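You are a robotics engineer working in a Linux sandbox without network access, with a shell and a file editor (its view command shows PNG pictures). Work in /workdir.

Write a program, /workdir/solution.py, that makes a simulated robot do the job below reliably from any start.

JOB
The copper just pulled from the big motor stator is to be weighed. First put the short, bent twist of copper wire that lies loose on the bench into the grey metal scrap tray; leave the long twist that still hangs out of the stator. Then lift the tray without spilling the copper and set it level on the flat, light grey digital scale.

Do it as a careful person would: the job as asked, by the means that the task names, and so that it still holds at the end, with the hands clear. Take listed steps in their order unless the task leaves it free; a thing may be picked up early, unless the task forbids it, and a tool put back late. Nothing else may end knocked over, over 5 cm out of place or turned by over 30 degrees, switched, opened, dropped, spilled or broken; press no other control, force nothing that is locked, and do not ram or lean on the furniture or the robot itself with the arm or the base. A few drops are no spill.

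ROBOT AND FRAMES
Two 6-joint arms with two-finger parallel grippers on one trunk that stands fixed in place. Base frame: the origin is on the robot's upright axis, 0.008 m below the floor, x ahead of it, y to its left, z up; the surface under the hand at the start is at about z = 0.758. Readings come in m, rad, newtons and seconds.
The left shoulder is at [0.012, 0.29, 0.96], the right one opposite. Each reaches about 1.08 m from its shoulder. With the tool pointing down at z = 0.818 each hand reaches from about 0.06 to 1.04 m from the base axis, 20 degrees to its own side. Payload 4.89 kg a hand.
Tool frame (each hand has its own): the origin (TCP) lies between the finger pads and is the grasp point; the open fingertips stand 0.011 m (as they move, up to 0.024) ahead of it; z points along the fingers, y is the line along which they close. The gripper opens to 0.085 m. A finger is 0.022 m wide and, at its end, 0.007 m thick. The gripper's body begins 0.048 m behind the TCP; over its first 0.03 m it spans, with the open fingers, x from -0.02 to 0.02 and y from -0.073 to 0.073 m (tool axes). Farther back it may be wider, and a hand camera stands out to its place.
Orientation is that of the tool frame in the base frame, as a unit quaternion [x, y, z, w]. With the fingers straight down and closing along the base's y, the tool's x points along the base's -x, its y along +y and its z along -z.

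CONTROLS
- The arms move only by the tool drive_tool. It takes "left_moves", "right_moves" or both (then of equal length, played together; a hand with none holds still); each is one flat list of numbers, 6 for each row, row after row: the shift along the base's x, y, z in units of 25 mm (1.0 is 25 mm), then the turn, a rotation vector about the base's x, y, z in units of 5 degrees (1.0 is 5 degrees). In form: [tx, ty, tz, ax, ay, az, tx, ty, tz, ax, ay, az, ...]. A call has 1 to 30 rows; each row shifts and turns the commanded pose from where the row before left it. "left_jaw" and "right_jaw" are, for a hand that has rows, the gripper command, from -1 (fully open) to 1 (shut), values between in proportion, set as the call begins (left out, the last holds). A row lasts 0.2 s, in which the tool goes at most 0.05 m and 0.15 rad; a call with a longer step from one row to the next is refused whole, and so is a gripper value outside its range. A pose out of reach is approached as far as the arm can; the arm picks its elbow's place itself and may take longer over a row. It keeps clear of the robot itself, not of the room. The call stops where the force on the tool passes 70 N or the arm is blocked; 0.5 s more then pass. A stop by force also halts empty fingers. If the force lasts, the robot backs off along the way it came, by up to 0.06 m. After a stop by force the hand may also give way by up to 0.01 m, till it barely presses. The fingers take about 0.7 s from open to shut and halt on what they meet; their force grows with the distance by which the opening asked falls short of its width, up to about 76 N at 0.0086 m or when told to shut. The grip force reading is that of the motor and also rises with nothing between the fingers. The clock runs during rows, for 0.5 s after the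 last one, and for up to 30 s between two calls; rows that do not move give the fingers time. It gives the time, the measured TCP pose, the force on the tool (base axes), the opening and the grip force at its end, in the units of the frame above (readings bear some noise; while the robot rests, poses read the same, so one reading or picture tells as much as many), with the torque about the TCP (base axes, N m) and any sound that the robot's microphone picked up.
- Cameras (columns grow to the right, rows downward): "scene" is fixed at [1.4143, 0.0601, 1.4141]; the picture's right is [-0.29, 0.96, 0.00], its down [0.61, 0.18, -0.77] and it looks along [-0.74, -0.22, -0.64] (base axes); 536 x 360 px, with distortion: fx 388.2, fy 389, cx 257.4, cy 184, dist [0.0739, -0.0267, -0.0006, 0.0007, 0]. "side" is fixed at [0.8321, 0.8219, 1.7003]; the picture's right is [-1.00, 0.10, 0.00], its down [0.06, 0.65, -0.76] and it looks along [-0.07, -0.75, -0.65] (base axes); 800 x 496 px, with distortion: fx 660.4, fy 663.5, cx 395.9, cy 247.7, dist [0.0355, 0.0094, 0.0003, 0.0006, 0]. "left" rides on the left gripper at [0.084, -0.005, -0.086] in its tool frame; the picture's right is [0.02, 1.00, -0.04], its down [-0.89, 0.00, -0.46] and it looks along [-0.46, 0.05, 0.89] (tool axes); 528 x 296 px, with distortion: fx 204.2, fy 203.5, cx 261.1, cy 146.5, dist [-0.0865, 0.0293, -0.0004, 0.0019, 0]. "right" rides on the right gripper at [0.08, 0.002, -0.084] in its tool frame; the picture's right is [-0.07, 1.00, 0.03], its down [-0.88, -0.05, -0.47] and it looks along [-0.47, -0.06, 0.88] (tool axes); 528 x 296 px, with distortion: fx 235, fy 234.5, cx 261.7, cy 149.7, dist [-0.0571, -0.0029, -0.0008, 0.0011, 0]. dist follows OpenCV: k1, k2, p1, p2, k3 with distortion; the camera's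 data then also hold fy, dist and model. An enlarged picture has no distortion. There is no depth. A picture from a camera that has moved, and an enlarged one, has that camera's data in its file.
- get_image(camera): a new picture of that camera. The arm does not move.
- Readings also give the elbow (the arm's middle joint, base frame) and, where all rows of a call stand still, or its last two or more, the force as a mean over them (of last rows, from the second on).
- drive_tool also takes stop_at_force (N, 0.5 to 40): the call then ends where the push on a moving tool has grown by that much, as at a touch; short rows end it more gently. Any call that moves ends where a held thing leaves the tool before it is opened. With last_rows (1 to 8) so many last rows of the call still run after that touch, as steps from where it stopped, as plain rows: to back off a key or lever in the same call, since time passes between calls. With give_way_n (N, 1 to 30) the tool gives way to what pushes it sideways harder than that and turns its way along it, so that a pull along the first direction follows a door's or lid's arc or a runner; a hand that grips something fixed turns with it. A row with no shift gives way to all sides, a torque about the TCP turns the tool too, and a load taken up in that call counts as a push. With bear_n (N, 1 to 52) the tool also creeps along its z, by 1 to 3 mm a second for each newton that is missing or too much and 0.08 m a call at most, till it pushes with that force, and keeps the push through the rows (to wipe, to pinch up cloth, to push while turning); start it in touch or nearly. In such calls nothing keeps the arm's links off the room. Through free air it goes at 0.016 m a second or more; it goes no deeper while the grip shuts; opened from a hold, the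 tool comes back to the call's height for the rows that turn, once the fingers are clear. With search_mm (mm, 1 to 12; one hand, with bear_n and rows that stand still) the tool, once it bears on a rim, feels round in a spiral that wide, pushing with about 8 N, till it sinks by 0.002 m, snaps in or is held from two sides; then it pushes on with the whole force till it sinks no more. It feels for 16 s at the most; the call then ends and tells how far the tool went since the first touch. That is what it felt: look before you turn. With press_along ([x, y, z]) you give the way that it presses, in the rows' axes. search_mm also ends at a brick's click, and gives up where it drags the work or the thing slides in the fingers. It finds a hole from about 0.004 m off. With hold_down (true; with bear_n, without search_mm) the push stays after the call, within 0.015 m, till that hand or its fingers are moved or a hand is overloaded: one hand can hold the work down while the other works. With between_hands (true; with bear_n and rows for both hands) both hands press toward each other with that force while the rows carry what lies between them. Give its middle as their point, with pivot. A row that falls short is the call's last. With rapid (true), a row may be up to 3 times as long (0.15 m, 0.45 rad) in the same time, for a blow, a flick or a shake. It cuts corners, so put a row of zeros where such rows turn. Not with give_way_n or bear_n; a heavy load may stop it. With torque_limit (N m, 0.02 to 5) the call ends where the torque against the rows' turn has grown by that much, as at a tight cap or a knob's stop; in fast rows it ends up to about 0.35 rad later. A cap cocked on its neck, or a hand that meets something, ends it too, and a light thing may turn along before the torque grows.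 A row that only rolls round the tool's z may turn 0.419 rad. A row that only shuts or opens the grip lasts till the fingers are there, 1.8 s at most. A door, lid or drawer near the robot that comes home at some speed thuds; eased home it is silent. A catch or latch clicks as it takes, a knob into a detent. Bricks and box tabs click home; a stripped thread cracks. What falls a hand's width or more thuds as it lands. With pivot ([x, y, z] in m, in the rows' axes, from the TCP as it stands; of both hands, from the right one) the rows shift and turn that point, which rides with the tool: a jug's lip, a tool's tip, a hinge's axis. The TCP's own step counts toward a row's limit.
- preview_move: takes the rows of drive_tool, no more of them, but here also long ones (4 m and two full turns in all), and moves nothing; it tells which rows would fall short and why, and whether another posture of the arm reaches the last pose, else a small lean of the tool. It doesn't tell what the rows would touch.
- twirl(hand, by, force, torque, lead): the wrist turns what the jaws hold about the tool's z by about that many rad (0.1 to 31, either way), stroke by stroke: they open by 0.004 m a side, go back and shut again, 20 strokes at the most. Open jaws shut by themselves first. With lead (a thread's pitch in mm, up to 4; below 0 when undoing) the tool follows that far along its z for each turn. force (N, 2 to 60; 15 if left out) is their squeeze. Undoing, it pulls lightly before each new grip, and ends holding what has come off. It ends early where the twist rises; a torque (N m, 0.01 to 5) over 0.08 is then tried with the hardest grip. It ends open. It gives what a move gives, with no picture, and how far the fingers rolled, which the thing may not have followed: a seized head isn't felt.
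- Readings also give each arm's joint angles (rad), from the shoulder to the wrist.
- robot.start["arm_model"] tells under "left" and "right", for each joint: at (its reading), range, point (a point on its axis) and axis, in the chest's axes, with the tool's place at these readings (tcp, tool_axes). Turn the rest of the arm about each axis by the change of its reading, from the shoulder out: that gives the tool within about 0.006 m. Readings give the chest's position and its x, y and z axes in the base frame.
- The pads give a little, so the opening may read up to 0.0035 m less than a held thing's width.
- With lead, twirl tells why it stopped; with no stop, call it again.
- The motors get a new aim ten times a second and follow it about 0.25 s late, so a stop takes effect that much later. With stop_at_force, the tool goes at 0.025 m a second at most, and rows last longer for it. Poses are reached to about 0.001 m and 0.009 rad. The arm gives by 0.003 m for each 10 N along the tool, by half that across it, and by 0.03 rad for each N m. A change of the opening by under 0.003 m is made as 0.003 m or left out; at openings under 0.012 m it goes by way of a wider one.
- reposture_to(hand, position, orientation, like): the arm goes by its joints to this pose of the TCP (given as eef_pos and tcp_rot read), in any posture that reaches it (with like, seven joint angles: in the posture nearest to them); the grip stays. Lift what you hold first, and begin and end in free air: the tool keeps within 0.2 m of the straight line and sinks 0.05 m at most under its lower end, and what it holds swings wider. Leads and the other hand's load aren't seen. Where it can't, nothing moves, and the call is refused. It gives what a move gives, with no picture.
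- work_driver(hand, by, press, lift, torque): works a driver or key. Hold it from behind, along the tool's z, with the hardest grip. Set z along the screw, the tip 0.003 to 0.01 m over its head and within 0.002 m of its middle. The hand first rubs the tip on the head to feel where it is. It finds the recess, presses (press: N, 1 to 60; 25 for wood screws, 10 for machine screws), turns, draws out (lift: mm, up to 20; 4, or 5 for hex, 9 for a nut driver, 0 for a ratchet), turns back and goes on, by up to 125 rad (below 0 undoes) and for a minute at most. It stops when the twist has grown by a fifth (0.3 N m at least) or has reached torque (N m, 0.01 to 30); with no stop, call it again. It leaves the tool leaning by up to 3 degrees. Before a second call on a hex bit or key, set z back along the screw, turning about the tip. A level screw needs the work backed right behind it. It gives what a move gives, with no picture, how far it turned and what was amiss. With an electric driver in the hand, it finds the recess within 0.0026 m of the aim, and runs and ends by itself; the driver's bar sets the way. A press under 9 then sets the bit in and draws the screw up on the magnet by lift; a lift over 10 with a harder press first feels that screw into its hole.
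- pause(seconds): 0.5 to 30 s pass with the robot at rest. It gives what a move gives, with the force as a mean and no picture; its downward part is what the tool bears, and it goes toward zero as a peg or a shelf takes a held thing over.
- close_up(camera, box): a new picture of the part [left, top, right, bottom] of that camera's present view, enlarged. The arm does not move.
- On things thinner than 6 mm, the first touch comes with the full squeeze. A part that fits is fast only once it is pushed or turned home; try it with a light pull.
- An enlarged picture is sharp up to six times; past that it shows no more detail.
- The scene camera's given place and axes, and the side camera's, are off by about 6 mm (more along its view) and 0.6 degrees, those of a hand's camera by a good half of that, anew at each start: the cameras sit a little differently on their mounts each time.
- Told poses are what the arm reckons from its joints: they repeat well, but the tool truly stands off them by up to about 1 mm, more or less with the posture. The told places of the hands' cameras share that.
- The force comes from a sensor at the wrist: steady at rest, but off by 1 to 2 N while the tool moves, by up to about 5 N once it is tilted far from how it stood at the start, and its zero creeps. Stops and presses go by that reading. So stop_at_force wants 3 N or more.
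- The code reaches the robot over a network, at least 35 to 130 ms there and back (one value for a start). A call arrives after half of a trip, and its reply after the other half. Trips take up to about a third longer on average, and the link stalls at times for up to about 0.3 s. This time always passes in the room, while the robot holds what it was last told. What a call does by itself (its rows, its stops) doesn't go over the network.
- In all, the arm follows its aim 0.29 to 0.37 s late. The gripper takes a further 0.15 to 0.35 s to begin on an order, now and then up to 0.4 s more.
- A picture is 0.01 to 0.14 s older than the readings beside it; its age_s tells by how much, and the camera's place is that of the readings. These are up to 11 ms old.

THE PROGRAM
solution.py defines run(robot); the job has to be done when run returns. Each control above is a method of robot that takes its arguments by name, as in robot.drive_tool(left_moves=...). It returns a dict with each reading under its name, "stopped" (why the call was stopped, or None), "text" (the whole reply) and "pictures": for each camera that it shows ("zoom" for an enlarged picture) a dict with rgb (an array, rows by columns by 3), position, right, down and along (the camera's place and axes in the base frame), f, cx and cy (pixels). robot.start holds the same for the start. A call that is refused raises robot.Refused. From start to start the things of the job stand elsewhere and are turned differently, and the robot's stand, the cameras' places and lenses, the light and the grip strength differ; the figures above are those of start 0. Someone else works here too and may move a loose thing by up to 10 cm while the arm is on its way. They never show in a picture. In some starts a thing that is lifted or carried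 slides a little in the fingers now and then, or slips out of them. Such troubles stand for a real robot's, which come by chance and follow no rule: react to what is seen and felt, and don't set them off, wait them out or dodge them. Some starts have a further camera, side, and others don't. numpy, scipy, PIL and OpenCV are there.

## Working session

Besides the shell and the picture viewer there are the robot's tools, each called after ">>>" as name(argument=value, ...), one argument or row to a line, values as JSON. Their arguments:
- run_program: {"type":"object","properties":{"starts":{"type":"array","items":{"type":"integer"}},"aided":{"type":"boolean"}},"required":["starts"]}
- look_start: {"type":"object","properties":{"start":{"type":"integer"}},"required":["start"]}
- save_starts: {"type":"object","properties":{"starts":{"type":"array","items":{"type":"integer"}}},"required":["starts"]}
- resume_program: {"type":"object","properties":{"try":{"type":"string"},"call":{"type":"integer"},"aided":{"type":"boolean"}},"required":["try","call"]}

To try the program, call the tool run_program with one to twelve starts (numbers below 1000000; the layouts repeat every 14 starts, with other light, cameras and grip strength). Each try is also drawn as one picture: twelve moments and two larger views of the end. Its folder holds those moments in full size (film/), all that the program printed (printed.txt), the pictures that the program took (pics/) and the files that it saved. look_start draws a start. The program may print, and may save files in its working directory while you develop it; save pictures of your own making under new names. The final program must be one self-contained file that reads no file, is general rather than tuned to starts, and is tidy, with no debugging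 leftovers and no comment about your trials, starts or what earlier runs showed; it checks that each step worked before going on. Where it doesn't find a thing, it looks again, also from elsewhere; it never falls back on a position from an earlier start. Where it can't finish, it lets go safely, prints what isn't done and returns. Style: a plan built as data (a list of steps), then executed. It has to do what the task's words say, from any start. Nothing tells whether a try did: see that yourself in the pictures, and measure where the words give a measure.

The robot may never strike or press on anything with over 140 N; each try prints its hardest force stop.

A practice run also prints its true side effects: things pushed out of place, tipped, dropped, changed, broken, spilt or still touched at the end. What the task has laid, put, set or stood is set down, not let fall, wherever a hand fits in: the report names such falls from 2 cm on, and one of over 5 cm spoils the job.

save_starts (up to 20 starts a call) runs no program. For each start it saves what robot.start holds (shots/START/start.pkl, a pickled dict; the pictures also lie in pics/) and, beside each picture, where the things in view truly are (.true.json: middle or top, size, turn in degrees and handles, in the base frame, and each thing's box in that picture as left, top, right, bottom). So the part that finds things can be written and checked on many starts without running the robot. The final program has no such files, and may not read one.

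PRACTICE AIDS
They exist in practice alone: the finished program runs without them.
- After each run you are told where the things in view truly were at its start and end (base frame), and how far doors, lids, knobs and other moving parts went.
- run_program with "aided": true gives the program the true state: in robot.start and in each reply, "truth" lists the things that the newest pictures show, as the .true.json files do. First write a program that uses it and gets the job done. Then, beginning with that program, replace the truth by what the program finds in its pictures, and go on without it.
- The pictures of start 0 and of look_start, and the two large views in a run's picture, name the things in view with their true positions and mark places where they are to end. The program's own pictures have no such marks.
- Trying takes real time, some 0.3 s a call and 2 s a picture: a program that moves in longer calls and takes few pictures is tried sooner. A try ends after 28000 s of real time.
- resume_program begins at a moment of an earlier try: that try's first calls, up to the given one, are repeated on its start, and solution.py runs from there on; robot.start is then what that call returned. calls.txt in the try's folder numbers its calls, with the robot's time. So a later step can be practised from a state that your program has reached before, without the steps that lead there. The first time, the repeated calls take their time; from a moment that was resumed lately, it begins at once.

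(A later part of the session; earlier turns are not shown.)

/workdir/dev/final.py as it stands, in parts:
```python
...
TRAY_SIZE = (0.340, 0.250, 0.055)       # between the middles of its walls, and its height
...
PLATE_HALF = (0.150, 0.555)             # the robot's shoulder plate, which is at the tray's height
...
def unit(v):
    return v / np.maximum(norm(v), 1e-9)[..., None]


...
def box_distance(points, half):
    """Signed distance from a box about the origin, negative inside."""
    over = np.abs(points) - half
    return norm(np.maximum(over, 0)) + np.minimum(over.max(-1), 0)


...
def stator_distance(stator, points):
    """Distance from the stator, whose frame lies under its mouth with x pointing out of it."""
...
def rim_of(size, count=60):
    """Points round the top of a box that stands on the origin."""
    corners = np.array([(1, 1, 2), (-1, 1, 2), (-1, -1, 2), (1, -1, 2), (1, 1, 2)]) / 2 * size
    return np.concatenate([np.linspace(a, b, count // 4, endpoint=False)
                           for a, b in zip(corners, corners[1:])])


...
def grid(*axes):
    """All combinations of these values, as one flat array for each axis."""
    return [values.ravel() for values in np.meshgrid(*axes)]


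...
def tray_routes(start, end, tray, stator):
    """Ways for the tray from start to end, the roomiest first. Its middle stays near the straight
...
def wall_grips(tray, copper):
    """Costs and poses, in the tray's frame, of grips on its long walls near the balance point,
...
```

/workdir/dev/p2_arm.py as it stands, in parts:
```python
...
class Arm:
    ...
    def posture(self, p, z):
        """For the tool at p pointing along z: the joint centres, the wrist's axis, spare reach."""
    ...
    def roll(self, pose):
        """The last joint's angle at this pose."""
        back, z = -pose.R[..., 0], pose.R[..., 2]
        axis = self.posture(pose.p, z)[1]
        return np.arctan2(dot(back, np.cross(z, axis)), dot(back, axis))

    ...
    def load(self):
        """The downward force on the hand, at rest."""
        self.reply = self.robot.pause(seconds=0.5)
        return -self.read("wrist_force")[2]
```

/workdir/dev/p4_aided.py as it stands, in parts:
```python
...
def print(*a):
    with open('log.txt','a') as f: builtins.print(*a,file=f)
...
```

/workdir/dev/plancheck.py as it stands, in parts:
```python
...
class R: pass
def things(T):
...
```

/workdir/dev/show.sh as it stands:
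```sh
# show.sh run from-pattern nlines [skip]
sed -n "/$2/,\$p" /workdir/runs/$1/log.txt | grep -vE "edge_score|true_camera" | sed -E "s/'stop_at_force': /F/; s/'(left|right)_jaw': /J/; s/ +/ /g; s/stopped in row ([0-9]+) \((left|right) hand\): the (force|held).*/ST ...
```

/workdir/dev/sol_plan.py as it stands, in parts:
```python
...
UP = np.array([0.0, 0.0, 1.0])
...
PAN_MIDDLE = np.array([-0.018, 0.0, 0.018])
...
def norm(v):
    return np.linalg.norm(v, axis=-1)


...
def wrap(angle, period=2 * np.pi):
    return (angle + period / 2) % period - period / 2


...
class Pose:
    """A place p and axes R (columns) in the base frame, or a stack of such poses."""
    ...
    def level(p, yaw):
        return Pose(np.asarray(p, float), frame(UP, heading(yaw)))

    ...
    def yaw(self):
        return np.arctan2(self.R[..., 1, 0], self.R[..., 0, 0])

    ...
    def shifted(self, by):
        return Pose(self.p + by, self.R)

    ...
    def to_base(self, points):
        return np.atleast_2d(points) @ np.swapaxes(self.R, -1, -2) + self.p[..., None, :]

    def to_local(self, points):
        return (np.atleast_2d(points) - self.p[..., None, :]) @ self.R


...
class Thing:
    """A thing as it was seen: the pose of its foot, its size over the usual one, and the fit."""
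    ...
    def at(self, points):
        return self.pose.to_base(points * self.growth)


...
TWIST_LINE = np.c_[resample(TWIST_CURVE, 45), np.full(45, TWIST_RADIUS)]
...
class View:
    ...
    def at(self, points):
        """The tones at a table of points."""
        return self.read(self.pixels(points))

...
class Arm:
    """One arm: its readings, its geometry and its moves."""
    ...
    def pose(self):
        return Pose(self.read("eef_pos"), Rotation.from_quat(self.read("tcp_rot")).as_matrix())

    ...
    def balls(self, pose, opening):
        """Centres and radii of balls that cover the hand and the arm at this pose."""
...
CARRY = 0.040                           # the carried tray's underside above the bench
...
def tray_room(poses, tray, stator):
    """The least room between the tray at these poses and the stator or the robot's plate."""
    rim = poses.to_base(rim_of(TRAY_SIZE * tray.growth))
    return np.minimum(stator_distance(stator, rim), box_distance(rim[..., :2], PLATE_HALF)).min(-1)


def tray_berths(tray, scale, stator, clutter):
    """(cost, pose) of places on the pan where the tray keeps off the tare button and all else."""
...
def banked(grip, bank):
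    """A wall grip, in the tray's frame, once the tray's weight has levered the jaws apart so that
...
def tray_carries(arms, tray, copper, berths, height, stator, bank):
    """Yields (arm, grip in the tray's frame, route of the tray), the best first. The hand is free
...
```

View /workdir/runs/020_start115/film.png

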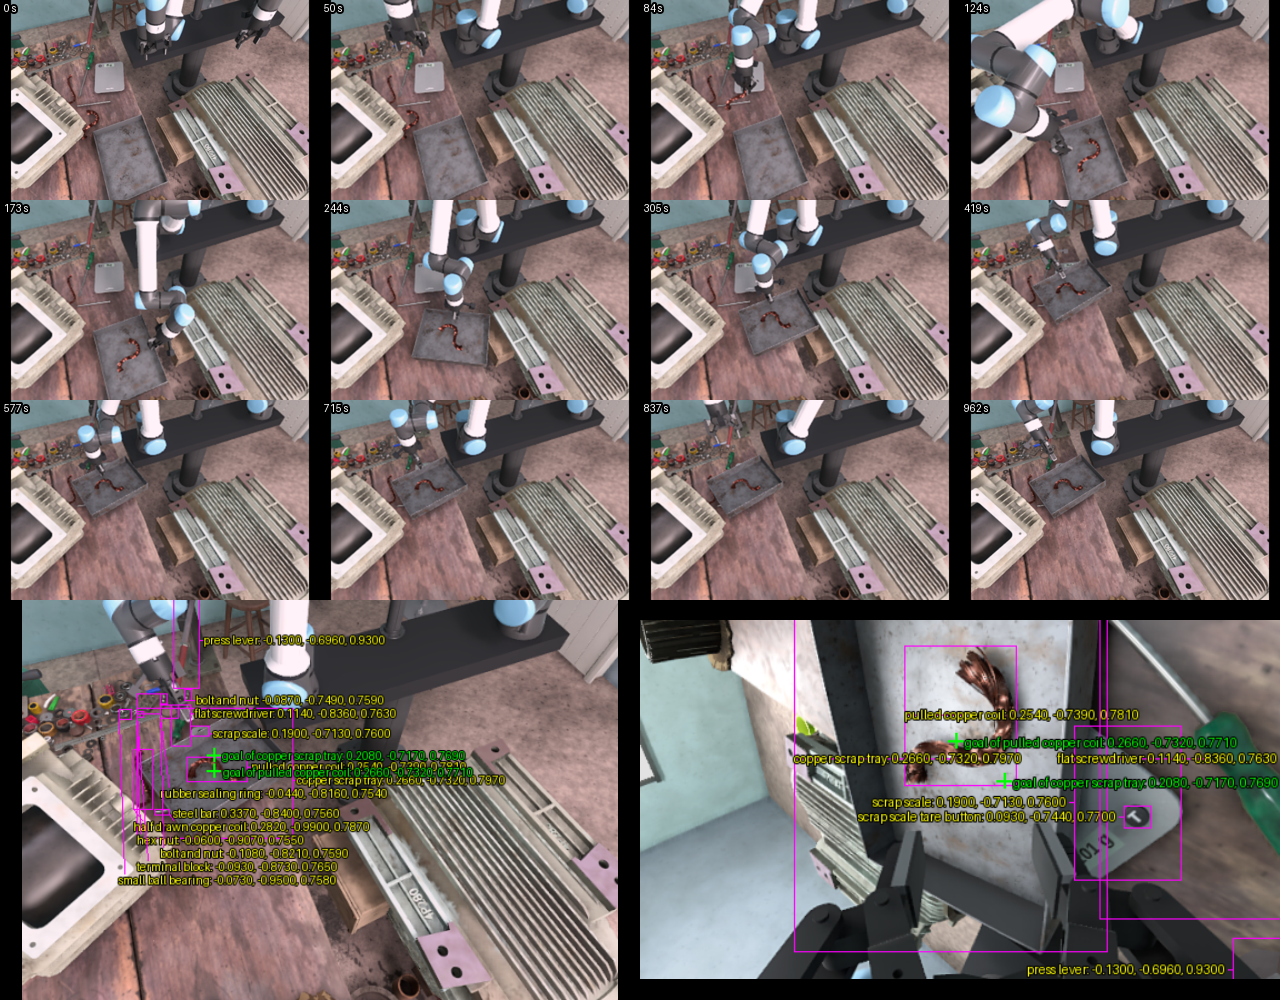

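```bash
cd /workdir/dev; sh show.sh 020_start115 "STEP true the" 175 111 | grep -vE "find_box|find_clutter|J-1.0|J0.15|J0.53|F6.0" | cut -c1-135
```

```text
 fit_thing [ 0.5288 -0.6453 0.7516] y93.8 t0.4 s0.68 ERR [ 0. -0. 0.] tt 0 low 0.751
 find_twist [ 0.5158 -0.6573 0.7546] y33.5 t0.0 s0.92 
STEP find the scale
 172 t294 18 {} [0.1975 -0.7751 1.0594] lean21 w 0.0852 0.2 [0.2 -0.6 -0.3] 
 fit_thing [ 0.1899 -0.7119 0.7508] y165.4 t0.0 s0.90 
STEP grip the tray's wall
 175 t299 14 {} [0.4045 -0.6548 0.8539] lean1 w 0.0852 0.0 [-0.4 -0.4 0.5] 
 fit_thing [ 0.5289 -0.6452 0.7515] y93.8 t0.5 s0.80 ERR [ 0. -0. -0.] tt 0 low 0.751
 180 t303 1 {} [0.4054 -0.6553 0.8445] lean0 w 0.0364 0.0 [0.2 -0.6 0.2] 
 183 t311 27 {F4.0} [0.406 -0.6557 0.7777] lean0 w 0.0204 0.0 [-0.4 0.2 0.8] STOP21 force
 184 t312 1 {} [0.4061 -0.6555 0.7788] lean0 w 0.0204 0.1 [0.2 -0.1 0.1] 
 185 pause [-0.2 0.1 -0.2] [-0.02 -0.04 0.01] 0.0204 0.1
 186 t315 3 {J1.0} [0.4052 -0.6554 0.7785] lean0 w 0.0029 16.9 [-3.0 0.0 0.2] 
 187 pause [-2.7 0.2 0.4] [-0.01 0.08 0.02] 0.0029 16.8
STEP lift the tray level
 188 t318 3 {} [0.4055 -0.6556 0.7825] lean0 w 0.0029 16.9 [0.1 0.6 -6.6] 
 189 t319 2 {} [0.4052 -0.656 0.7819] lean3 w 0.0052 19.6 [-0.7 0.3 -9.0] 
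 190 t320 2 {} [0.4056 -0.6556 0.7827] lean8 w 0.0088 20.0 [1.1 0.4 -9.2] 
 191 t322 2 {} [0.4052 -0.6554 0.7831] lean13 w 0.0133 17.4 [0.6 0.8 -9.1] 
 192 t323 2 {} [0.4047 -0.6558 0.7833] lean18 w 0.0172 17.0 [1.0 0.4 -9.7] 
 193 t324 2 {} [0.4041 -0.6558 0.7837] lean23 w 0.0204 17.1 [0.4 0.3 -10.2] 
 194 t325 2 {} [0.4038 -0.6554 0.7852] lean28 w 0.0248 17.6 [1.1 0.1 -10.0] 
 195 t326 2 {} [0.4035 -0.6563 0.7859] lean33 w 0.0283 19.2 [1.4 1.0 -9.9] 
 196 t327 2 {} [0.402 -0.6556 0.7861] lean37 w 0.03 21.0 [1.6 1.1 -12.1] 
 197 t328 2 {} [0.4008 -0.6562 0.7866] lean42 w 0.0304 20.9 [0.9 1.4 -12.0] 
 198 t330 3 {} [0.4011 -0.6561 0.7984] lean39 w 0.0304 20.9 [1.1 1.2 -12.1] 
 fit_thing [ 0.5291 -0.6459 0.7708] y93.6 t1.4 s0.75 ERR [-1. -0. 0.] tt 2 low 0.766
 202 t333 5 {} [0.4019 -0.6553 0.8248] lean39 w 0.0 14.7 [1.6 1.8 4.1] STOP5 held
SETBACK lift the tray level the hand did not get there (STOP5 held
 203 pause [1.2 1.2 4.3] [-0.07 0.16 -0.12] 0.0 15.1
 204 t337 8 {} [0.4012 -0.6549 0.9094] lean38 w 0.0 14.3 [1.5 0.8 -0.4] 
STEP find the tray
 206 t339 9 {} [0.5509 -0.6962 1.0954] lean19 w 0.0 15.4 [-0.1 0.0 0.6] 
 fit_thing [ 0.5421 -0.6454 0.7515] y93.7 t0.3 s0.66 ERR [ 0. 1. -0.] tt 0 low 0.751
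 find_twist [ 0.5261 -0.6564 0.7545] y33.5 t0.0 s0.91 
STEP find the scale
 213 t348 17 {} [0.2055 -0.7614 1.067] lean18 w 0.0852 0.0 [0.6 -0.1 1.0] 
 fit_thing [ 0.1904 -0.7123 0.7508] y165.4 t0.0 s0.90 
STEP grip the tray's wall
 216 t354 14 {} [0.4174 -0.6553 0.8572] lean1 w 0.0852 0.1 [-0.5 -0.3 0.2] 
 fit_thing [ 0.5419 -0.6455 0.7515] y93.6 t0.5 s0.80 ERR [ 0. 0. -0.] tt 0 low 0.751
 221 t358 1 {} [0.4188 -0.6546 0.8453] lean0 w 0.0364 0.1 [0.9 0.7 0.2] 
 224 t366 27 {F4.0} [0.4192 -0.6554 0.7778] lean0 w 0.0204 0.0 [-0.2 1.0 0.7] STOP21 force
 225 t367 1 {} [0.4193 -0.6552 0.7786] lean0 w 0.0204 0.0 [-0.3 0.4 0.3] 
 226 pause [-0.4 0.9 0.4] [-0.14 -0.06 0.01] 0.0204 0.0
 227 t370 3 {J1.0} [0.4184 -0.6553 0.7786] lean0 w 0.0029 17.0 [-3.5 0.2 0.4] 
 228 pause [-3.2 0.8 0.3] [-0.22 -0.02 0.05] 0.0029 16.6
STEP lift the tray level
 229 t373 3 {} [0.4187 -0.6553 0.7827] lean0 w 0.0029 16.4 [-1.4 0.0 -6.2] 
 230 t374 2 {} [0.4186 -0.6556 0.7827] lean4 w 0.0052 19.1 [-0.5 0.2 -8.9] 
 231 t375 2 {} [0.4185 -0.6557 0.7823] lean8 w 0.0088 20.2 [-0.7 0.2 -9.7] 
 232 t376 2 {} [0.4182 -0.6556 0.783] lean13 w 0.0133 17.6 [0.3 0.6 -8.1] 
 233 t377 2 {} [0.4184 -0.656 0.7838] lean18 w 0.0172 16.6 [0.4 1.3 -9.1] 
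 234 t378 2 {} [0.4177 -0.6554 0.7839] lean23 w 0.0204 17.7 [1.3 0.5 -10.7] 
 235 t379 2 {} [0.4173 -0.6556 0.7845] lean28 w 0.0244 17.7 [1.4 0.9 -10.4] 
 236 t381 2 {} [0.4161 -0.656 0.7854] lean33 w 0.0283 19.2 [0.6 0.1 -9.8] 
 237 t382 2 {} [0.4154 -0.6557 0.7859] lean37 w 0.0304 21.0 [1.3 0.7 -11.9] 
 238 t383 2 {} [0.4139 -0.6554 0.7867] lean42 w 0.0304 20.4 [1.2 1.4 -12.3] 
 239 t384 3 {} [0.4148 -0.6555 0.7984] lean39 w 0.0304 20.9 [2.1 0.9 -11.9] 
 fit_thing [ 0.5431 -0.6458 0.7706] y93.3 t1.2 s0.76 ERR [0. 0. 0.] tt 2 low 0.766
 243 t387 5 {} [0.4139 -0.6558 0.8211] lean38 w 0.0304 20.6 [1.6 1.4 -12.4] 
 fit_thing [ 0.5418 -0.6454 0.7916] y93.7 t0.8 s0.75 ERR [0. 1. 0.] tt 1 low 0.788
 247 pause [1.1 0.9 -11.9] [-0.19 1.59 -0.11] 0.0304 21.2
STEP carry it over the scale
 248 t393 7 {F6} [0.3754 -0.6593 0.8225] lean38 w 0.0304 20.9 [1.4 1.4 -11.6] 
 249 pause [1.7 1.3 -11.6] [-0.3 1.69 -0.13] 0.0304 20.8
 fit_thing [ 0.5028 -0.6454 0.7915] y95.3 t0.1 s0.76 ERR [1. 1. 1.] tt 0 low 0.79
 253 t398 7 {F6} [0.3355 -0.663 0.8222] lean37 w 0.0304 20.7 [1.3 1.1 -12.1] 
 254 pause [1.5 1.1 -12.2] [-0.33 1.58 -0.12] 0.0304 20.6
 fit_thing [ 0.4615 -0.6437 0.791 ] y97.7 t0.1 s0.78 ERR [0. 0. 1.] tt 0 low 0.789
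 258 t403 7 {F6} [0.3014 -0.6884 0.8217] lean38 w 0.0304 20.5 [1.0 1.4 -11.6] 
 259 pause [1.4 1.4 -11.6] [-0.42 1.64 -0.14] 0.0304 20.7
 fit_thing [ 0.4272 -0.6657 0.7904] y99.5 t0.1 s0.79 ERR [0. 0. 1.] tt 0 low 0.788
 263 t408 7 {F6} [0.2686 -0.7143 0.8221] lean37 w 0.0304 20.9 [1.5 2.1 -11.8] 
 264 pause [1.5 1.7 -12.3] [-0.52 1.59 -0.15] 0.0304 20.6
 fit_thing [ 0.3935 -0.6861 0.7908] y101.8 t0.3 s0.77 ERR [1. 1. 1.] tt 0 low 0.79
 268 t413 7 {F6} [0.2335 -0.7408 0.8212] lean38 w 0.0304 21.2 [1.9 0.6 -11.2] 
 269 pause [1.2 1.2 -11.0] [-0.55 1.64 -0.11] 0.0304 20.6
 fit_thing [ 0.3571 -0.7057 0.7915] y104.6 t0.1 s0.77 ERR [0. 1. 1.] tt 1 low 0.788
 273 t418 7 {F6} [0.197 -0.7516 0.8205] lean38 w 0.0308 20.4 [1.6 1.4 -11.0] 
 274 pause [1.4 1.3 -11.5] [-0.56 1.63 -0.1] 0.0308 20.7
 fit_thing [ 0.3201 -0.7153 0.7904] y105.0 t0.4 s0.75 ERR [0. 2. 1.] tt 1 low 0.787
 278 t423 7 {F6} [0.1571 -0.7531 0.8208] lean38 w 0.0308 21.4 [1.1 0.6 -11.8] 
 279 pause [1.2 0.6 -11.5] [-0.48 1.61 -0.05] 0.0308 20.5
 fit_thing [ 0.2798 -0.7168 0.7909] y105.0 t0.3 s0.78 ERR [-0. 1. 1.] tt 0 low 0.788
 283 t427 7 {F6} [0.1489 -0.7545 0.8215] lean37 w 0.0304 21.2 [2.8 1.0 -10.4] STOP4 force
 284 pause [2.4 1.0 -9.5] [-0.56 1.91 -0.07] 0.0304 20.3
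 fit_thing [ 0.2717 -0.718 0.7906] y105.0 t0.4 s0.78 ERR [-0. 2. 1.] tt 0 low 0.787
 288 t431 7 {F6} [0.151 -0.7536 0.8208] lean38 w 0.03 20.9 [4.0 1.8 -6.0] STOP4 force
 289 pause [2.2 1.4 -5.7] [-0.53 0.91 -0.04] 0.0244 21.2
SETBACK carry it over the scale the hand does not bear the tray
 290 pause [6.5 2.9 -1.8] [-0.56 1.76 0.0] 0.0237 21.2
 291 t435 17 {F4.0} [0.1512 -0.7535 0.8238] lean39 w 0.0231 20.6 [5.5 1.2 -4.5] STOP2 force
 292 t438 3 {J-0.01} [0.1497 -0.7537 0.8241] lean38 w 0.0432 0.1 [1.9 0.9 0.1] 
 293 t441 9 {} [0.1496 -0.7532 0.909] lean38 w 0.0432 0.1 [1.0 1.1 0.2] 
STEP find the tray
 295 t445 15 {} [0.332 -0.7393 1.0944] lean21 w 0.0432 0.1 [0.1 -0.4 -0.3] 
 fit_thing [ 0.2816 -0.7364 0.7671] y104.8 t1.9 s0.51 ERR [ 5. -20. -3.] tt 0 low 0.769
 find_twist [ 0.2646 -0.7274 0.7701] y43.5 t0.0 s0.92 
STEP find the scale
 302 t452 10 {} [0.193 -0.7549 1.0676] lean17 w 0.0848 0.0 [1.1 -0.2 0.5] 
 fit_thing [ 0.1602 -0.6796 0.7508] y87.0 t0.0 s0.42 
 fit_thing [ 0.1636 -0.7357 0.7508] y75.4 t0.0 s0.63 
 fit_thing [ 0.1821 -0.7629 0.7508] y165.5 t0.0 s0.57 
STEP grip the tray's wall
 305 t460 27 {} [0.1605 -0.7695 0.8733] lean2 w 0.0848 0.1 [0.0 0.0 0.1] 
 fit_thing [ 0.2813 -0.7359 0.7673] y104.7 t2.0 s0.61 ERR [ 5. -20. -2.] tt 0 low 0.769
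 310 t465 1 {} [0.1618 -0.7693 0.8599] lean2 w 0.036 0.1 [0.2 0.4 0.7] 
 313 t473 27 {F4.0} [0.1605 -0.7672 0.7962] lean2 w 0.02 0.1 [0.4 0.1 0.7] STOP19 force
 314 t474 1 {} [0.1606 -0.7672 0.7973] lean2 w 0.02 0.0 [0.5 0.3 0.5] 
 315 pause [0.4 0.3 0.2] [-0.07 0.04 0.0] 0.02 0.1
 316 t477 3 {J1.0} [0.1607 -0.7669 0.7972] lean2 w 0.0032 17.3 [0.9 2.0 1.0] 
 317 pause [0.8 2.2 2.4] [0.24 0.08 0.2] 0.0032 17.1
STEP lift the tray level
 318 t479 2 {} [0.1608 -0.7663 0.8017] lean3 w 0.0029 16.8 [1.0 0.7 -5.2] 
 319 t481 2 {} [0.161 -0.767 0.8014] lean4 w 0.0052 19.6 [-0.9 0.6 -6.8] 
 320 t482 2 {} [0.1602 -0.7676 0.8017] lean8 w 0.0085 19.6 [-0.4 0.4 -8.1] 
 321 t483 2 {} [0.1604 -0.7674 0.8019] lean13 w 0.0127 18.1 [1.5 1.0 -8.0] 
 322 t484 2 {} [0.1598 -0.7675 0.8026] lean18 w 0.0172 17.1 [2.2 1.6 -8.5] 
 323 t485 2 {} [0.1594 -0.7678 0.803] lean23 w 0.0208 17.1 [0.5 -0.4 -9.3] 
 324 t487 2 {} [0.1591 -0.7677 0.8042] lean28 w 0.0248 17.6 [1.4 1.0 -9.5] 
 325 t488 2 {} [0.1585 -0.7684 0.8044] lean33 w 0.0279 19.6 [1.3 0.5 -9.5] 
 326 t489 2 {} [0.1576 -0.7685 0.8046] lean37 w 0.0304 20.7 [0.8 0.7 -11.4] 
 327 t490 2 {} [0.1569 -0.7688 0.8073] lean38 w 0.0279 20.5 [2.4 3.6 3.9] STOP2 force
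SETBACK lift the tray level the hand did not get there (STOP2 force
 328 pause [2.7 2.0 4.1] [-0.24 1.18 -0.05] 0.0283 20.8
 329 t492 11 {F4.0} [0.1569 -0.7688 0.8075] lean37 w 0.0279 20.9 [2.0 1.4 1.2] STOP2 force
 330 t494 3 {J-0.13} [0.1571 -0.7686 0.8072] lean39 w 0.0484 0.0 [1.3 1.1 0.4] 
 331 t497 10 {} [0.1568 -0.7686 0.9105] lean39 w 0.0484 0.0 [1.3 1.3 -0.1] 
STEP find the tray
 333 t500 13 {} [0.2409 -0.7418 1.0991] lean17 w 0.0484 0.0 [0.9 0.7 -0.2] 
 fit_thing [ 0.2783 -0.7199 0.7702] y103.6 t0.2 s0.62 ERR [0. 1. 1.] tt 0 low 0.769
 find_twist [ 0.2613 -0.7279 0.7732] y43.5 t0.0 s0.91 
STEP find the scale
 340 t507 5 {} [0.1488 -0.7174 1.069] lean17 w 0.0852 0.1 [1.4 -0.8 0.7] 
 fit_thing [ 0.052 -0.4545 0.7508] y0.6 t0.0 s0.50 
 fit_thing [ 0.1623 -0.732 0.7508] y75.5 t0.0 s0.62 
 fit_thing [ 0.179 -0.765 0.7508] y164.6 t0.0 s0.57 
STEP grip the tray's wall
 343 t512 17 {} [0.157 -0.7499 0.8771] lean2 w 0.0852 0.0 [0.0 -1.0 0.4] 
 fit_thing [ 0.2778 -0.7199 0.7704] y103.6 t0.7 s0.78 ERR [0. 1. 1.] tt 0 low 0.769
 348 t517 1 {} [0.1574 -0.7501 0.8624] lean0 w 0.0364 0.1 [0.1 -0.1 0.8] 
 351 t525 27 {F4.0} [0.1572 -0.7508 0.796] lean0 w 0.0204 0.2 [0.7 -0.3 0.3] STOP21 force
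 352 t526 1 {} [0.1574 -0.7507 0.7967] lean0 w 0.0204 0.1 [0.7 -0.3 0.1] 
 353 pause [0.4 -0.7 0.1] [0.11 0.05 0.02] 0.0204 0.0
 354 t529 3 {J1.0} [0.1572 -0.7506 0.7967] lean0 w 0.0029 16.9 [-0.6 -0.2 0.2] 
 355 pause [-0.4 -1.2 0.2] [0.03 0.08 0.04] 0.0029 16.9
STEP lift the tray level
```

```bash
cd /workdir/dev; sh show.sh 020_start101 "STEP lift the" 32 | grep -vE "find_box|find_clutter|J-1.0|J0.15|J0.53|F6.0" | cut -c1-135; python3 - <<'EOF'
import pickle,numpy as np
D=pickle.load(open('/workdir/runs/020_start115/data.pkl','rb'))
T=D[-1]['T']; t=D[0]['T']['copper scrap tray']
y=np.radians(t['yaw']); R=np.array([[np.cos(y),np.sin(y)],[-np.sin(y),np.cos(y)]])
for k,x in T.items():
    c=x.get('centre',x.get('top'))
    print(k,(R@(np.array(c[:2])-t['centre'][:2])).round(3),round(c[2]-.751,3),x.get('size'),x.get('foot_top_z'), x.get('handles','') if 'press' in k else '')
EOF
```

```text
STEP lift the tray level
 82 t161 3 {} [0.6879 -0.6229 0.782] lean0 w 0.0027 33.1 [-0.1 1.9 -6.2] 
 83 t162 2 {} [0.6884 -0.6221 0.781] lean3 w 0.0047 34.5 [-0.6 1.8 -11.4] 
 84 t164 2 {} [0.6882 -0.6221 0.7811] lean7 w 0.0074 36.1 [-1.4 1.6 -10.9] 
 85 t165 2 {} [0.6874 -0.6221 0.7817] lean13 w 0.0109 34.3 [-2.4 2.3 -12.0] 
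 86 t166 2 {} [0.6884 -0.6221 0.782] lean17 w 0.0117 34.2 [-0.6 0.0 -11.6] 
 87 t168 3 {} [0.6881 -0.6218 0.7948] lean14 w 0.0117 33.6 [-0.5 0.5 -11.2] 
 fit_thing [ 0.6899 -0.7495 0.7716] y0.5 t1.8 s0.76 ERR [-0. -1. 0.] tt 2 low 0.766
 91 t171 5 {} [0.6879 -0.6211 0.8159] lean11 w 0.0055 35.7 [-0.2 -0.3 -6.6] 
 fit_thing [ 0.6913 -0.7503 0.7577] y0.5 t1.6 s0.76 ERR [-0. -1. 0.] tt 2 low 0.751
 95 pause [-0.3 0.1 -6.1] [0.59 -0.42 -0.12] 0.0055 35.4
SETBACK lift the tray level the tray did not come off the bench
 96 pause [0.0 0.2 -6.3] [0.58 -0.35 -0.12] 0.0055 35.8
 97 t176 15 {F7.6} [0.6889 -0.6203 0.812] lean11 w 0.0047 35.6 [0.8 -0.3 1.0] STOP6 force
 98 t178 3 {J0.42} [0.6881 -0.6203 0.8122] lean13 w 0.025 0.1 [-0.1 0.2 0.9] 
 99 t181 10 {} [0.6877 -0.6204 0.911] lean13 w 0.025 0.0 [0.3 0.9 -0.1] 
STEP find the tray
 101 t184 8 {} [0.7356 -0.7125 1.0959] lean20 w 0.025 0.1 [0.9 0.3 1.9] 
 fit_thing [ 0.6899 -0.7518 0.757 ] y0.8 t3.0 s0.72 ERR [-1. -1. -1.] tt 3 low 0.751
 find_twist [ 0.6919 -0.7318 0.76 ] y-41.5 t0.0 s0.91 
STEP find the scale
 108 t195 30 {} [0.2281 -0.7276 1.0753] lean18 w 0.0846 0.0 [1.3 1.1 1.2] 
 109 t196 1 {} [0.2278 -0.7437 1.0683] lean19 w 0.0846 0.2 [1.7 0.6 1.2] 
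 fit_thing [ 0.1893 -0.7132 0.7509] y166.0 t0.0 s0.90 
STEP grip the tray's wall
 112 t205 26 {} [0.6879 -0.6221 0.8577] lean4 w 0.0846 0.1 [0.3 0.1 0.5] 
 fit_thing [ 0.6904 -0.7513 0.7575] y0.8 t3.0 s0.77 ERR [-1. -1. -0.] tt 3 low 0.751
pulled copper coil [0.446 0.002] 0.03 None None 
copper scrap tray#top [ 0.434 -0.003] 0.02 [0.328, 0.238] None 
copper scrap tray [ 0.434 -0.003] 0.046 [0.343, 0.253, 0.055] [0.769, 0.824] 
scrap scale pan#top [ 0.482 -0.028] 0.018 [0.146, 0.14] None 
scrap scale [ 0.5   -0.033] 0.009 [0.17, 0.22, 0.018] [0.751, 0.769] 
press lever [ 0.82 -0.05] 0.179 None None [[-0.037, -0.739, 0.908]]
small stator [-0.317 -0.028] 0.079 [0.156, 0.156, 0.15] [0.755, 0.905] 
burnt copper coil [0.204 0.352] 0.259 None None 
bearing housing [-0.21   0.178] 0.036 [0.15, 0.167, 0.072] [0.751, 0.823] 
steel bar [0.353 0.094] 0.005 [0.18, 0.011, 0.01] [0.751, 0.762] 
half drawn copper coil [0.408 0.244] 0.036 None None 
motor stator [0.241 0.376] 0.209 [0.453, 0.36, 0.417] [0.751, 1.168] 
scrap scale tare button [ 0.597 -0.001] 0.019 None None 
flat screwdriver [0.576 0.09 ] 0.012 [0.324, 0.03, 0.03] [0.741, 0.784] 
torn cardboard [-0.322 -0.03 ] 0.002 [0.264, 0.254, 0.004] [0.751, 0.755] 
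21 mm shim ring [0.679 0.16 ] 0.002 [0.021, 0.021, 0.003] [0.751, 0.754] 
rubber sealing ring [0.734 0.07 ] 0.003 [0.059, 0.059, 0.004] [0.751, 0.756] 
bolt and nut [0.798 0.075] 0.008 [0.054, 0.018, 0.016] [0.751, 0.767] 
hex nut [0.75  0.161] 0.004 [0.018, 0.016, 0.008] [0.751, 0.759] 
terminal block [0.783 0.127] 0.014 [0.06, 0.042, 0.028] [0.751, 0.779] 
small ball bearing [0.763 0.204] 0.007 [0.032, 0.03, 0.014] [0.751, 0.765] 
oily spanner [0.167 0.129] -0.327 [0.215, 0.032, 0.006] [0.421, 0.427] 
hex bolt [0.758 0.175] 0.005 [0.037, 0.011, 0.01] [0.751, 0.761] 
pin punch [0.407 0.127] -0.325 [0.153, 0.01, 0.009] [0.421, 0.43] 
steel rule [0.719 0.257] 0.001 [0.325, 0.025, 0.001] [0.751, 0.752] 
press ram [ 0.917 -0.066] 0.102 None None 
30 mm washer [0.785 0.179] 0.002 [0.03, 0.029, 0.003] [0.751, 0.754] 
```

View /workdir/start0/pics/000_side.png

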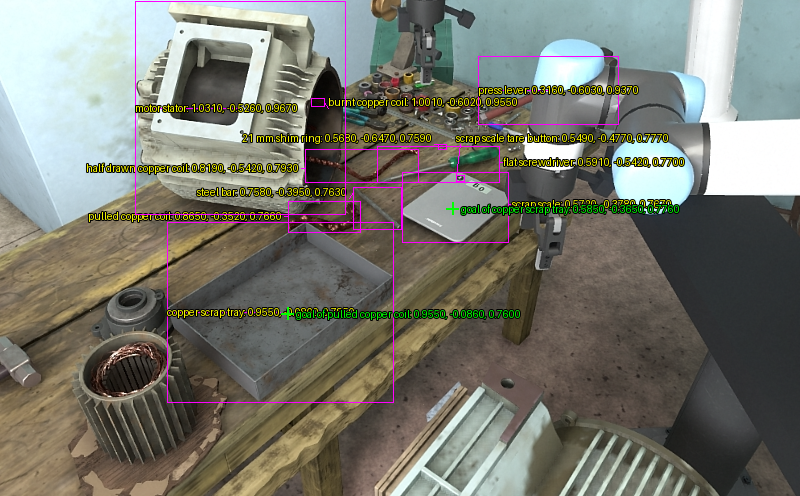

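```bash
cd /workdir/dev; cat plancheck.py fake.py vcommon.py; ls ../shots
```

```text
import sys,time; sys.path.insert(0,'/workdir/dev')
from common import load
from sol_plan import *
np.set_printoptions(precision=3,suppress=True)
class R: pass
def things(T):
    t=T['copper scrap tray'];z=t['foot_top_z'][0]
    tray=Thing(Pose.level(np.r_[t['centre'][:2],z],np.radians(t['yaw'])),np.ones(3),1)
    t=T['scrap scale pan#top'];y=np.radians(t['yaw']-90)
    scale=Thing(Pose.level(np.r_[t['top'][:2],z]+0.018*heading(y),y),np.ones(3),1)
    t=T['pulled copper coil'];c=np.r_[t['centre'][:2],z];best=None
    for a in np.radians(np.arange(0,360,1.)):
        for m in(1,-1):
            th=Thing(Pose.level(c,a),np.array([1,m,1.]),1);e=norm(th.at(TWIST_LINE)[None,:,:2]-np.array(t['corners'])[:,None,:2]).min(1).sum()
            if best is None or e<best[0]:best=(e,th)
    return tray,scale,best[1],Thing(tray.pose@Pose.level([0.3196,0.2097,0],np.radians(-61)),np.ones(3),1),z
if __name__=='__main__':
  for n in range(14):
    r=R();r.start,T=load(n);arms=[Arm(r,s) for s in('left','right')]
    tray,scale,twist,stator,z=things(T)
    out='%d tray %s '%(n,tray.pose.p[:2])
    for a in arms:
        g=twist_grips(a,twist,tray,stator)
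        if g:
            c,p=min(g,key=lambda o:o[0]); out+=' %s c%.2f lean%.0f gap%.3f'%(a.side[0],c,np.degrees(np.pi-p.tilt),stator_gap(a,p,.042,stator))
            a.aim=p; held=p.to_local(twist.at(TWIST_LINE)); L=twist_lift(a,held,z+.125,tray,stator); a.aim=L[-1]; out+=' berth %s;'%(twist_berth(a,held,tray,stator) is not None)
    print(out)
    B=tray_berths(tray,scale,stator,[])
    for b in (0,20,40):
        for a in arms:a.bank=np.radians(b)
        t=time.time();o=next(tray_carries(arms,tray,0,B,z+CARRY,stator),None)
        if o: a,g,route=o; print('    bank',b,a.side,g.p,'lean%.0f'%np.degrees(np.pi-g.tilt),'off%.3f'%norm((scale.pose.to_local(route.p[-1])-PAN_MIDDLE)[0,:2]),'turn%.0f'%np.degrees(wrap(route.yaw[-1]-route.yaw[0])),'room%.3f'%tray_room(route,tray,stator)[3:].min(),'%.1fs'%(time.time()-t))
        else: print('    bank',b,'NONE')
# kinematic stand-in for quick planning checks
import sys,time; sys.path.insert(0,'/workdir')
from common import load
import numpy as np, solution as S
from scipy.spatial.transform import Rotation as Ro
class Fake:
    def __init__(s,n):
        s.start,T=load(n); s.start['truth']=list(T.values()); s.st=dict(s.start)
    def preview_move(s,**k): return {'text':''}
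    def pause(s,**k): return dict(s.st)
    def close_up(s,**k): return {'pictures':{'zoom':None}}
    def drive_tool(s,**k):
        for h in('left','right'):
            for r in np.reshape(k.get(h+'_moves',[]),(-1,6)):
                assert np.linalg.norm(r[:3])*.025<=.05 and np.linalg.norm(r[3:])*np.radians(5)<=.15
                s.st[h+'_eef_pos']=s.st[h+'_eef_pos']+r[:3]*.025; s.st[h+'_tcp_rot']=(Ro.from_rotvec(r[3:]*np.radians(5))*Ro.from_quat(s.st[h+'_tcp_rot'])).as_quat(); s.st['time']+=.2
        return dict(s.st)
for n in range(14):
    t=time.time();print('==',n);S.run(Fake(n));print('cpu',round(time.time()-t,1))
import sys,time,pickle,glob,os
sys.path.insert(0,'/workdir/dev')
src=''.join(open('/workdir/dev/'+f).read() for f in('p0_head.py','p1_vision.py','p2_arm.py','p3_plan.py'))
open('/workdir/dev/sol_plan.py','w').write(src)
from plancheck import *
from common import sheet
def sets(pat='runs/0*_start*/data.pkl'):
    for f in sorted(glob.glob('/workdir/'+pat)):
        yield f.split('/')[-2],pickle.load(open(f,'rb'))
_r=R();_r.start,_=load(0);ARMS={s:Arm(_r,s) for s in('left','right')}
def view(d):
    b=[ARMS[s].balls(Pose(p,R_),w) for s,(p,R_,w) in d['hand'].items()]
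    v=View(d['pic'],np.concatenate([x[0] for x in b]),np.concatenate([x[1] for x in b])); v.rgb=d['pic']['rgb']; return v
def draw(v,loops):
    im=v.rgb.copy(); im[np.isnan(v.tones[...,0])]//=2; im[np.isnan(v.tones[...,0]),2]+=60
    for pts,c in loops:
        for q in v.pixels(pts): cv2.circle(im,tuple(int(round(x*16)) for x in np.clip(q,-99,2000)),12,c,-1,cv2.LINE_AA,4)
    return im
def err(a,b,per=np.pi): return '%s %.1f t%.1f g%.3f s%.2f'%(((a.pose.p-b.pose.p)*1000).round().astype(int),np.degrees(wrap(a.pose.yaw-b.pose.yaw,per)),np.degrees(a.pose.tilt),a.growth[0],a.score)
0
1
10
11
12
13
14
15
16
17
18
19
2
3
4
5
6
7
8
9
```

```bash
cd /workdir/dev; cat > pc2.py <<'EOF'
from vcommon import *
import sol_plan, inspect
def lever_gap(arm,poses,tray0,scale):
    F=tray0.pose
    if F.to_local(scale.pose.p)[0,0]<0: F=F@Pose.level((0,0,0),np.pi)
    L=F.to_base(np.linspace((0.68,0.015,0.146),(0.93,-0.1,0.205),20))
    c,r=arm.balls(poses,0.03)
    return (norm(c[...,None,:]-L).min(-1)-r).min()-0.015
if __name__=='__main__':
  for n in map(int,sys.argv[1:]) if sys.argv[1:] else range(14):
    r=R();r.start,T=load(n);arms=[Arm(r,s) for s in('left','right')]
    tray,scale,twist,stator,z=things(T)
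    cu=Thing(tray.pose@Pose.level((0,-.01,.003),1.),np.ones(3),1).at(TWIST_LINE)
    B=tray_berths(tray,scale,stator,[]); out='%d'%n
    for b in (0.75,0.4,0.1):
        t=time.time()
        extra=[Pose.level((tray.pose.p+scale.pose.p)/2,np.arctan2(*(scale.pose.p-tray.pose.p)[1::-1]))] if 'field' in inspect.signature(tray_carries).parameters else []
        o=next(tray_carries(arms,tray,cu,B,z+CARRY,stator,*extra,b),None)
        if o:
            a,g,route=o; out+=' | %s lean%.0f off%.0f turn%.0f room%.0f lever%.0f %.1fs'%(a.side[0],np.degrees(np.pi-g.tilt),1000*norm((scale.pose.to_local(route.p[-1])-PAN_MIDDLE)[0,:2]),np.degrees(wrap(route.yaw[-1]-route.yaw[0])),1000*tray_room(route,tray,stator)[3:].min(),1000*lever_gap(a,(route@banked(g,b)).shifted(-.02*UP),tray,scale),time.time()-t)
        else: out+=' | NONE'
    print(out)
EOF
python3 pc2.py
```

```text
0 | l lean6 off32 turn-53 room35 lever344 0.4s | l lean6 off32 turn-53 room35 lever321 0.3s | l lean6 off32 turn-53 room35 lever298 0.3s
1 | r lean0 off34 turn-61 room16 lever300 0.5s | r lean0 off34 turn-61 room16 lever251 0.5s | r lean0 off34 turn-61 room16 lever191 0.6s
2 | r lean0 off32 turn-57 room18 lever304 0.3s | r lean0 off32 turn-57 room18 lever251 0.3s | r lean0 off32 turn-57 room18 lever192 0.3s
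3 | r lean0 off51 turn-50 room16 lever303 2.0s | r lean0 off51 turn-50 room16 lever247 2.0s | r lean0 off51 turn-50 room16 lever202 2.0s
4 | l lean0 off32 turn-60 room17 lever335 0.3s | l lean0 off32 turn-60 room17 lever311 0.3s | l lean0 off32 turn-60 room17 lever289 0.3s
5 | r lean12 off32 turn-59 room21 lever290 0.3s | r lean12 off32 turn-59 room21 lever240 0.3s | r lean12 off32 turn-59 room21 lever179 0.3s
6 | l lean0 off32 turn-54 room30 lever339 0.3s | l lean0 off32 turn-54 room30 lever316 0.3s | l lean0 off32 turn-54 room30 lever293 0.3s
7 | l lean6 off32 turn-56 room24 lever323 0.3s | l lean6 off32 turn-56 room24 lever300 0.3s | l lean6 off32 turn-56 room24 lever277 0.3s
8 | r lean0 off32 turn-47 room37 lever311 0.3s | r lean0 off32 turn-47 room37 lever253 0.3s | r lean0 off32 turn-47 room37 lever200 0.3s
9 | l lean0 off32 turn-48 room39 lever340 0.3s | l lean0 off32 turn-48 room36 lever317 0.3s | l lean0 off32 turn-48 room36 lever295 0.3s
10 | l lean0 off32 turn-68 room12 lever335 0.3s | l lean0 off32 turn-68 room12 lever325 0.3s | l lean0 off32 turn-68 room12 lever302 0.3s
11 | l lean12 off38 turn-59 room13 lever334 1.2s | l lean12 off38 turn-59 room13 lever311 1.3s | l lean12 off38 turn-59 room13 lever288 1.2s
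12 | l lean0 off32 turn-51 room34 lever341 0.3s | l lean0 off32 turn-51 room34 lever318 0.3s | l lean0 off32 turn-51 room34 lever296 0.4s
13 | l lean0 off34 turn-61 room19 lever343 0.6s | l lean0 off34 turn-61 room19 lever319 0.6s | l lean0 off34 turn-61 room19 lever297 0.6s
```

```bash
cd /workdir/dev; cat > pc3.py <<'EOF'
from pc2 import *
n=3
r=R();r.start,T=load(n);arms=[Arm(r,s) for s in('left','right')]
tray,scale,twist,stator,z=things(T)
print(tray.pose.p,np.degrees(tray.pose.yaw),scale.pose.p,np.degrees(scale.pose.yaw))
B=tray_berths(tray,scale,stator,[])
for c,p in B[::2]:
    rim=p.to_base(rim_of(np.array(TRAY_SIZE)))
    print('%.0f c%.0f off%.0f st%.0f pl%.0f'%(np.degrees(p.yaw),1000*c,1000*norm((scale.pose.to_local(p.p)-PAN_MIDDLE)[0,:2]),1000*stator_distance(stator,rim+.025*UP).min(),1000*box_distance(rim[:,:2],PLATE_HALF).min()),end=' ; ')
EOF
python3 pc3.py; grep fit_thing ../runs/017_start101/log.txt | tail -9 | cut -c1-70
```

```text
[ 0.69  -0.746  0.751] -180.0 [ 0.191 -0.714  0.751] 166.0
70 c51 off51 st46 pl36 ; 75 c48 off48 st45 pl22 ; 80 c63 off54 st39 pl16 ; 85 c52 off52 st25 pl22 ; 90 c48 off46 st36 pl21 ; 95 c42 off41 st45 pl22 ; 100 c39 off39 st54 pl22 ; 105 c39 off36 st67 pl20 ; 110 c39 off39 st73 pl26 ; 115 c39 off39 st86 pl23 ; 120 c45 off45 st88 pl27 ; 125 c47 off47 st83 pl23 ; 130 c52 off51 st76 pl22 ; 135 c73 off54 st80 pl9 ;       fit_thing [ 0.6394 -0.7144  0.7929] y-2.4 t0.1 g0.985 s0.70  ERR
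      fit_thing [ 0.5835 -0.6812  0.7935] y-6.5 t0.3 g0.985 s0.69  ERR
      fit_thing [ 0.5286 -0.6808  0.7929] y-13.8 t0.3 g0.985 s0.71  ER
      fit_thing [ 0.4714 -0.6837  0.7929] y-21.1 t0.2 g0.985 s0.69  ER
      fit_thing [ 0.4159 -0.6853  0.7942] y-28.4 t0.3 g0.985 s0.71  ER
      fit_thing [ 0.3579 -0.6927  0.7876] y-40.6 t0.9 g0.985 s0.71  ER
      fit_thing [ 0.2976 -0.7038  0.7903] y-55.1 t0.5 g0.985 s0.77  ER
      fit_thing [ 0.2439 -0.7146  0.7936] y-70.2 t0.1 g0.985 s0.79  ER
      fit_thing [ 0.2405 -0.7156  0.7687] y109.7 t1.3 g0.985 s0.73  ER
```

```bash
cd /workdir/dev; cat >> pc3.py <<'EOF'
print()
start=Pose.level(np.r_[tray.pose.p[:2],z+CARRY],tray.pose.yaw)
cu=Thing(tray.pose@Pose.level((0,-.01,.003),1.),np.ones(3),1).at(TWIST_LINE)
costs,grips=wall_grips(tray,cu); a=arms[1]
for c,p in B:
    if 100<np.degrees(p.yaw)<131:
        e=p.shifted((z+CARRY-p.p[2])*UP); R_=tray_routes(start,e,tray,stator)
        print(round(np.degrees(p.yaw)),len(R_.p),tray_room(R_,tray,stator)[:,3:].min(1).max() if len(R_.p) else None)
        for i in np.argsort(costs)[:4]:
            w=R_[0]@grips[i]
            print('   ',grips.p[i],a.posture(w.p,w.R[...,2])[2].min().round(3),a.roll(w)[::4],a.roll_limit)
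EOF
python3 pc3.py | tail -n +3
```

```text
105 0 NoneTraceback (most recent call last):
  File "/workdir/dev/pc3.py", line 19, in <module>
    w=R_[0]@grips[i]
      ~~^^^
  File "/workdir/dev/sol_plan.py", line 121, in __getitem__
    return Pose(self.p[index], self.R[index])
                ~~~~~~^^^^^^^
IndexError: index 0 is out of bounds for axis 0 with size 0
```

```bash
cd /workdir/dev; cat > pc4.py <<'EOF'
from pc2 import *
def dp(start,end,tray,stator):
    bow,turned=grid(np.arange(-0.06,0.061,0.005),np.linspace(-.1,1.1,25))
    share=np.linspace(0,1,17)[:,None,None]
    aside=np.cross(UP,unit(end.p-start.p)); swing=wrap(end.yaw-start.yaw)
    poses=Pose.level(start.p+share*(end.p-start.p)+bow[:,None]*aside,np.tile(start.yaw+swing*turned,(17,1)))
    room=tray_room(poses,tray,stator)
    local=np.maximum(0.04-room,0)**2*4
    state=np.c_[bow,0.12*swing*turned]; step=norm(state[:,None]-state)**2
    total=np.where(norm(np.c_[bow,turned])<1e-6,0,np.inf); back=[]
    for l in local[1:]:
        t=total+step; back.append(t.argmin(1)); total=t.min(1)+l
    picks=[np.argmin(norm(np.c_[bow,turned-1]))]
    for b in back[::-1]: picks.insert(0,b[picks[0]])
    return poses[np.arange(17),picks],room[np.arange(17),picks],bow[picks]
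for n in (3,10,11,1):
    r=R();r.start,T=load(n);arms=[Arm(r,s) for s in('left','right')]
    tray,scale,twist,stator,z=things(T)
    B=tray_berths(tray,scale,stator,[])
    start=Pose.level(np.r_[tray.pose.p[:2],z+CARRY],tray.pose.yaw)
    for c,p in sorted(B,key=lambda b:b[0]+.015*abs(wrap(b[1].yaw-start.yaw)))[:2]:
        e=p.shifted((z+CARRY-p.p[2])*UP);t=time.time(); w,room,bow=dp(start,e,tray,stator)
        print(n,round(c,3),round(time.time()-t,2),'\n room',(room*1000).round().astype(int),'\n bow',(bow*1000).round().astype(int),'\n yaw',np.degrees(wrap(w.yaw-w.yaw[0])).round().astype(int))
EOF
python3 pc4.py
```

```text
3 0.039 0.28 
 room [16 39 46 49 52 56 58 57 53 45 33 32 39 48 46 39 23] 
 bow [  0 -10 -20 -25 -30 -35 -40 -45 -50 -55 -60 -60 -45 -30 -15   0   0] 
 yaw [  0  -7  -7  -7  -7  -7 -10 -13 -16 -20 -23 -33 -39 -46 -52 -59 -65]
3 0.039 0.2 
 room [16 39 41 43 46 50 50 49 43 41 35 31 43 54 43 37 26] 
 bow [  0 -10 -15 -20 -25 -30 -35 -40 -45 -50 -60 -60 -50 -35 -20  -5   0] 
 yaw [  0  -7  -7  -7  -7 -10 -14 -14 -18 -18 -21 -35 -42 -49 -56 -63 -70]
10 0.032 0.2 
 room [16 40 44 47 51 56 61 64 56 46 43 36 37 46 45 43 50] 
 bow [  0 -10 -15 -20 -25 -30 -35 -40 -45 -50 -50 -50 -45 -35 -25 -15   0] 
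 yaw [  0  -7  -7  -7  -7  -7  -7  -7 -10 -14 -17 -20 -31 -37 -48 -58 -68]
10 0.034 0.2 
 room [16 39 45 49 54 59 65 56 49 43 41 35 38 47 52 50 53] 
 bow [  0 -10 -15 -20 -25 -30 -35 -40 -40 -40 -40 -45 -40 -30 -20 -10   0] 
 yaw [  0  -6  -6  -6  -6  -6  -6  -9 -13 -16 -19 -22 -28 -35 -44 -54 -63]
11 0.032 0.21 
 room [16 40 47 51 55 59 61 60 56 47 34 36 49 64 83 95 84] 
 bow [  0 -10 -20 -25 -30 -35 -40 -45 -50 -55 -60 -60 -50 -40 -30 -15   0] 
 yaw [  0  -7  -7  -7  -7  -7 -10 -14 -17 -21 -24 -34 -41 -48 -55 -62 -69]
11 0.032 0.2 
 room [16 41 47 50 54 57 59 56 56 48 37 34 48 65 85 80 69] 
 bow [  0 -10 -20 -25 -30 -35 -40 -45 -50 -55 -60 -60 -50 -40 -30 -15   0] 
 yaw [  0  -7  -7  -7  -7  -7 -11 -15 -15 -18 -22 -37 -44 -52 -59 -67 -74]
1 0.032 0.21 
 room [16 39 47 50 53 58 60 56 56 47 37 31 42 56 68 87 82] 
 bow [  0 -10 -20 -25 -30 -35 -40 -45 -50 -55 -60 -60 -50 -40 -25 -15   0] 
 yaw [  0  -7  -7  -7  -7 -10 -13 -16 -16 -20 -23 -33 -40 -46 -53 -59 -66]
1 0.034 0.21 
 room [ 16  38  47  51  59  62  64  62  58  51  39  38  45  58  73  86 106] 
 bow [  0 -10 -20 -25 -30 -35 -40 -45 -50 -55 -60 -60 -45 -35 -25 -10   0] 
 yaw [  0  -6  -6  -6  -9 -12 -12 -15 -18 -21 -24 -30 -37 -43 -49 -55 -61]
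```

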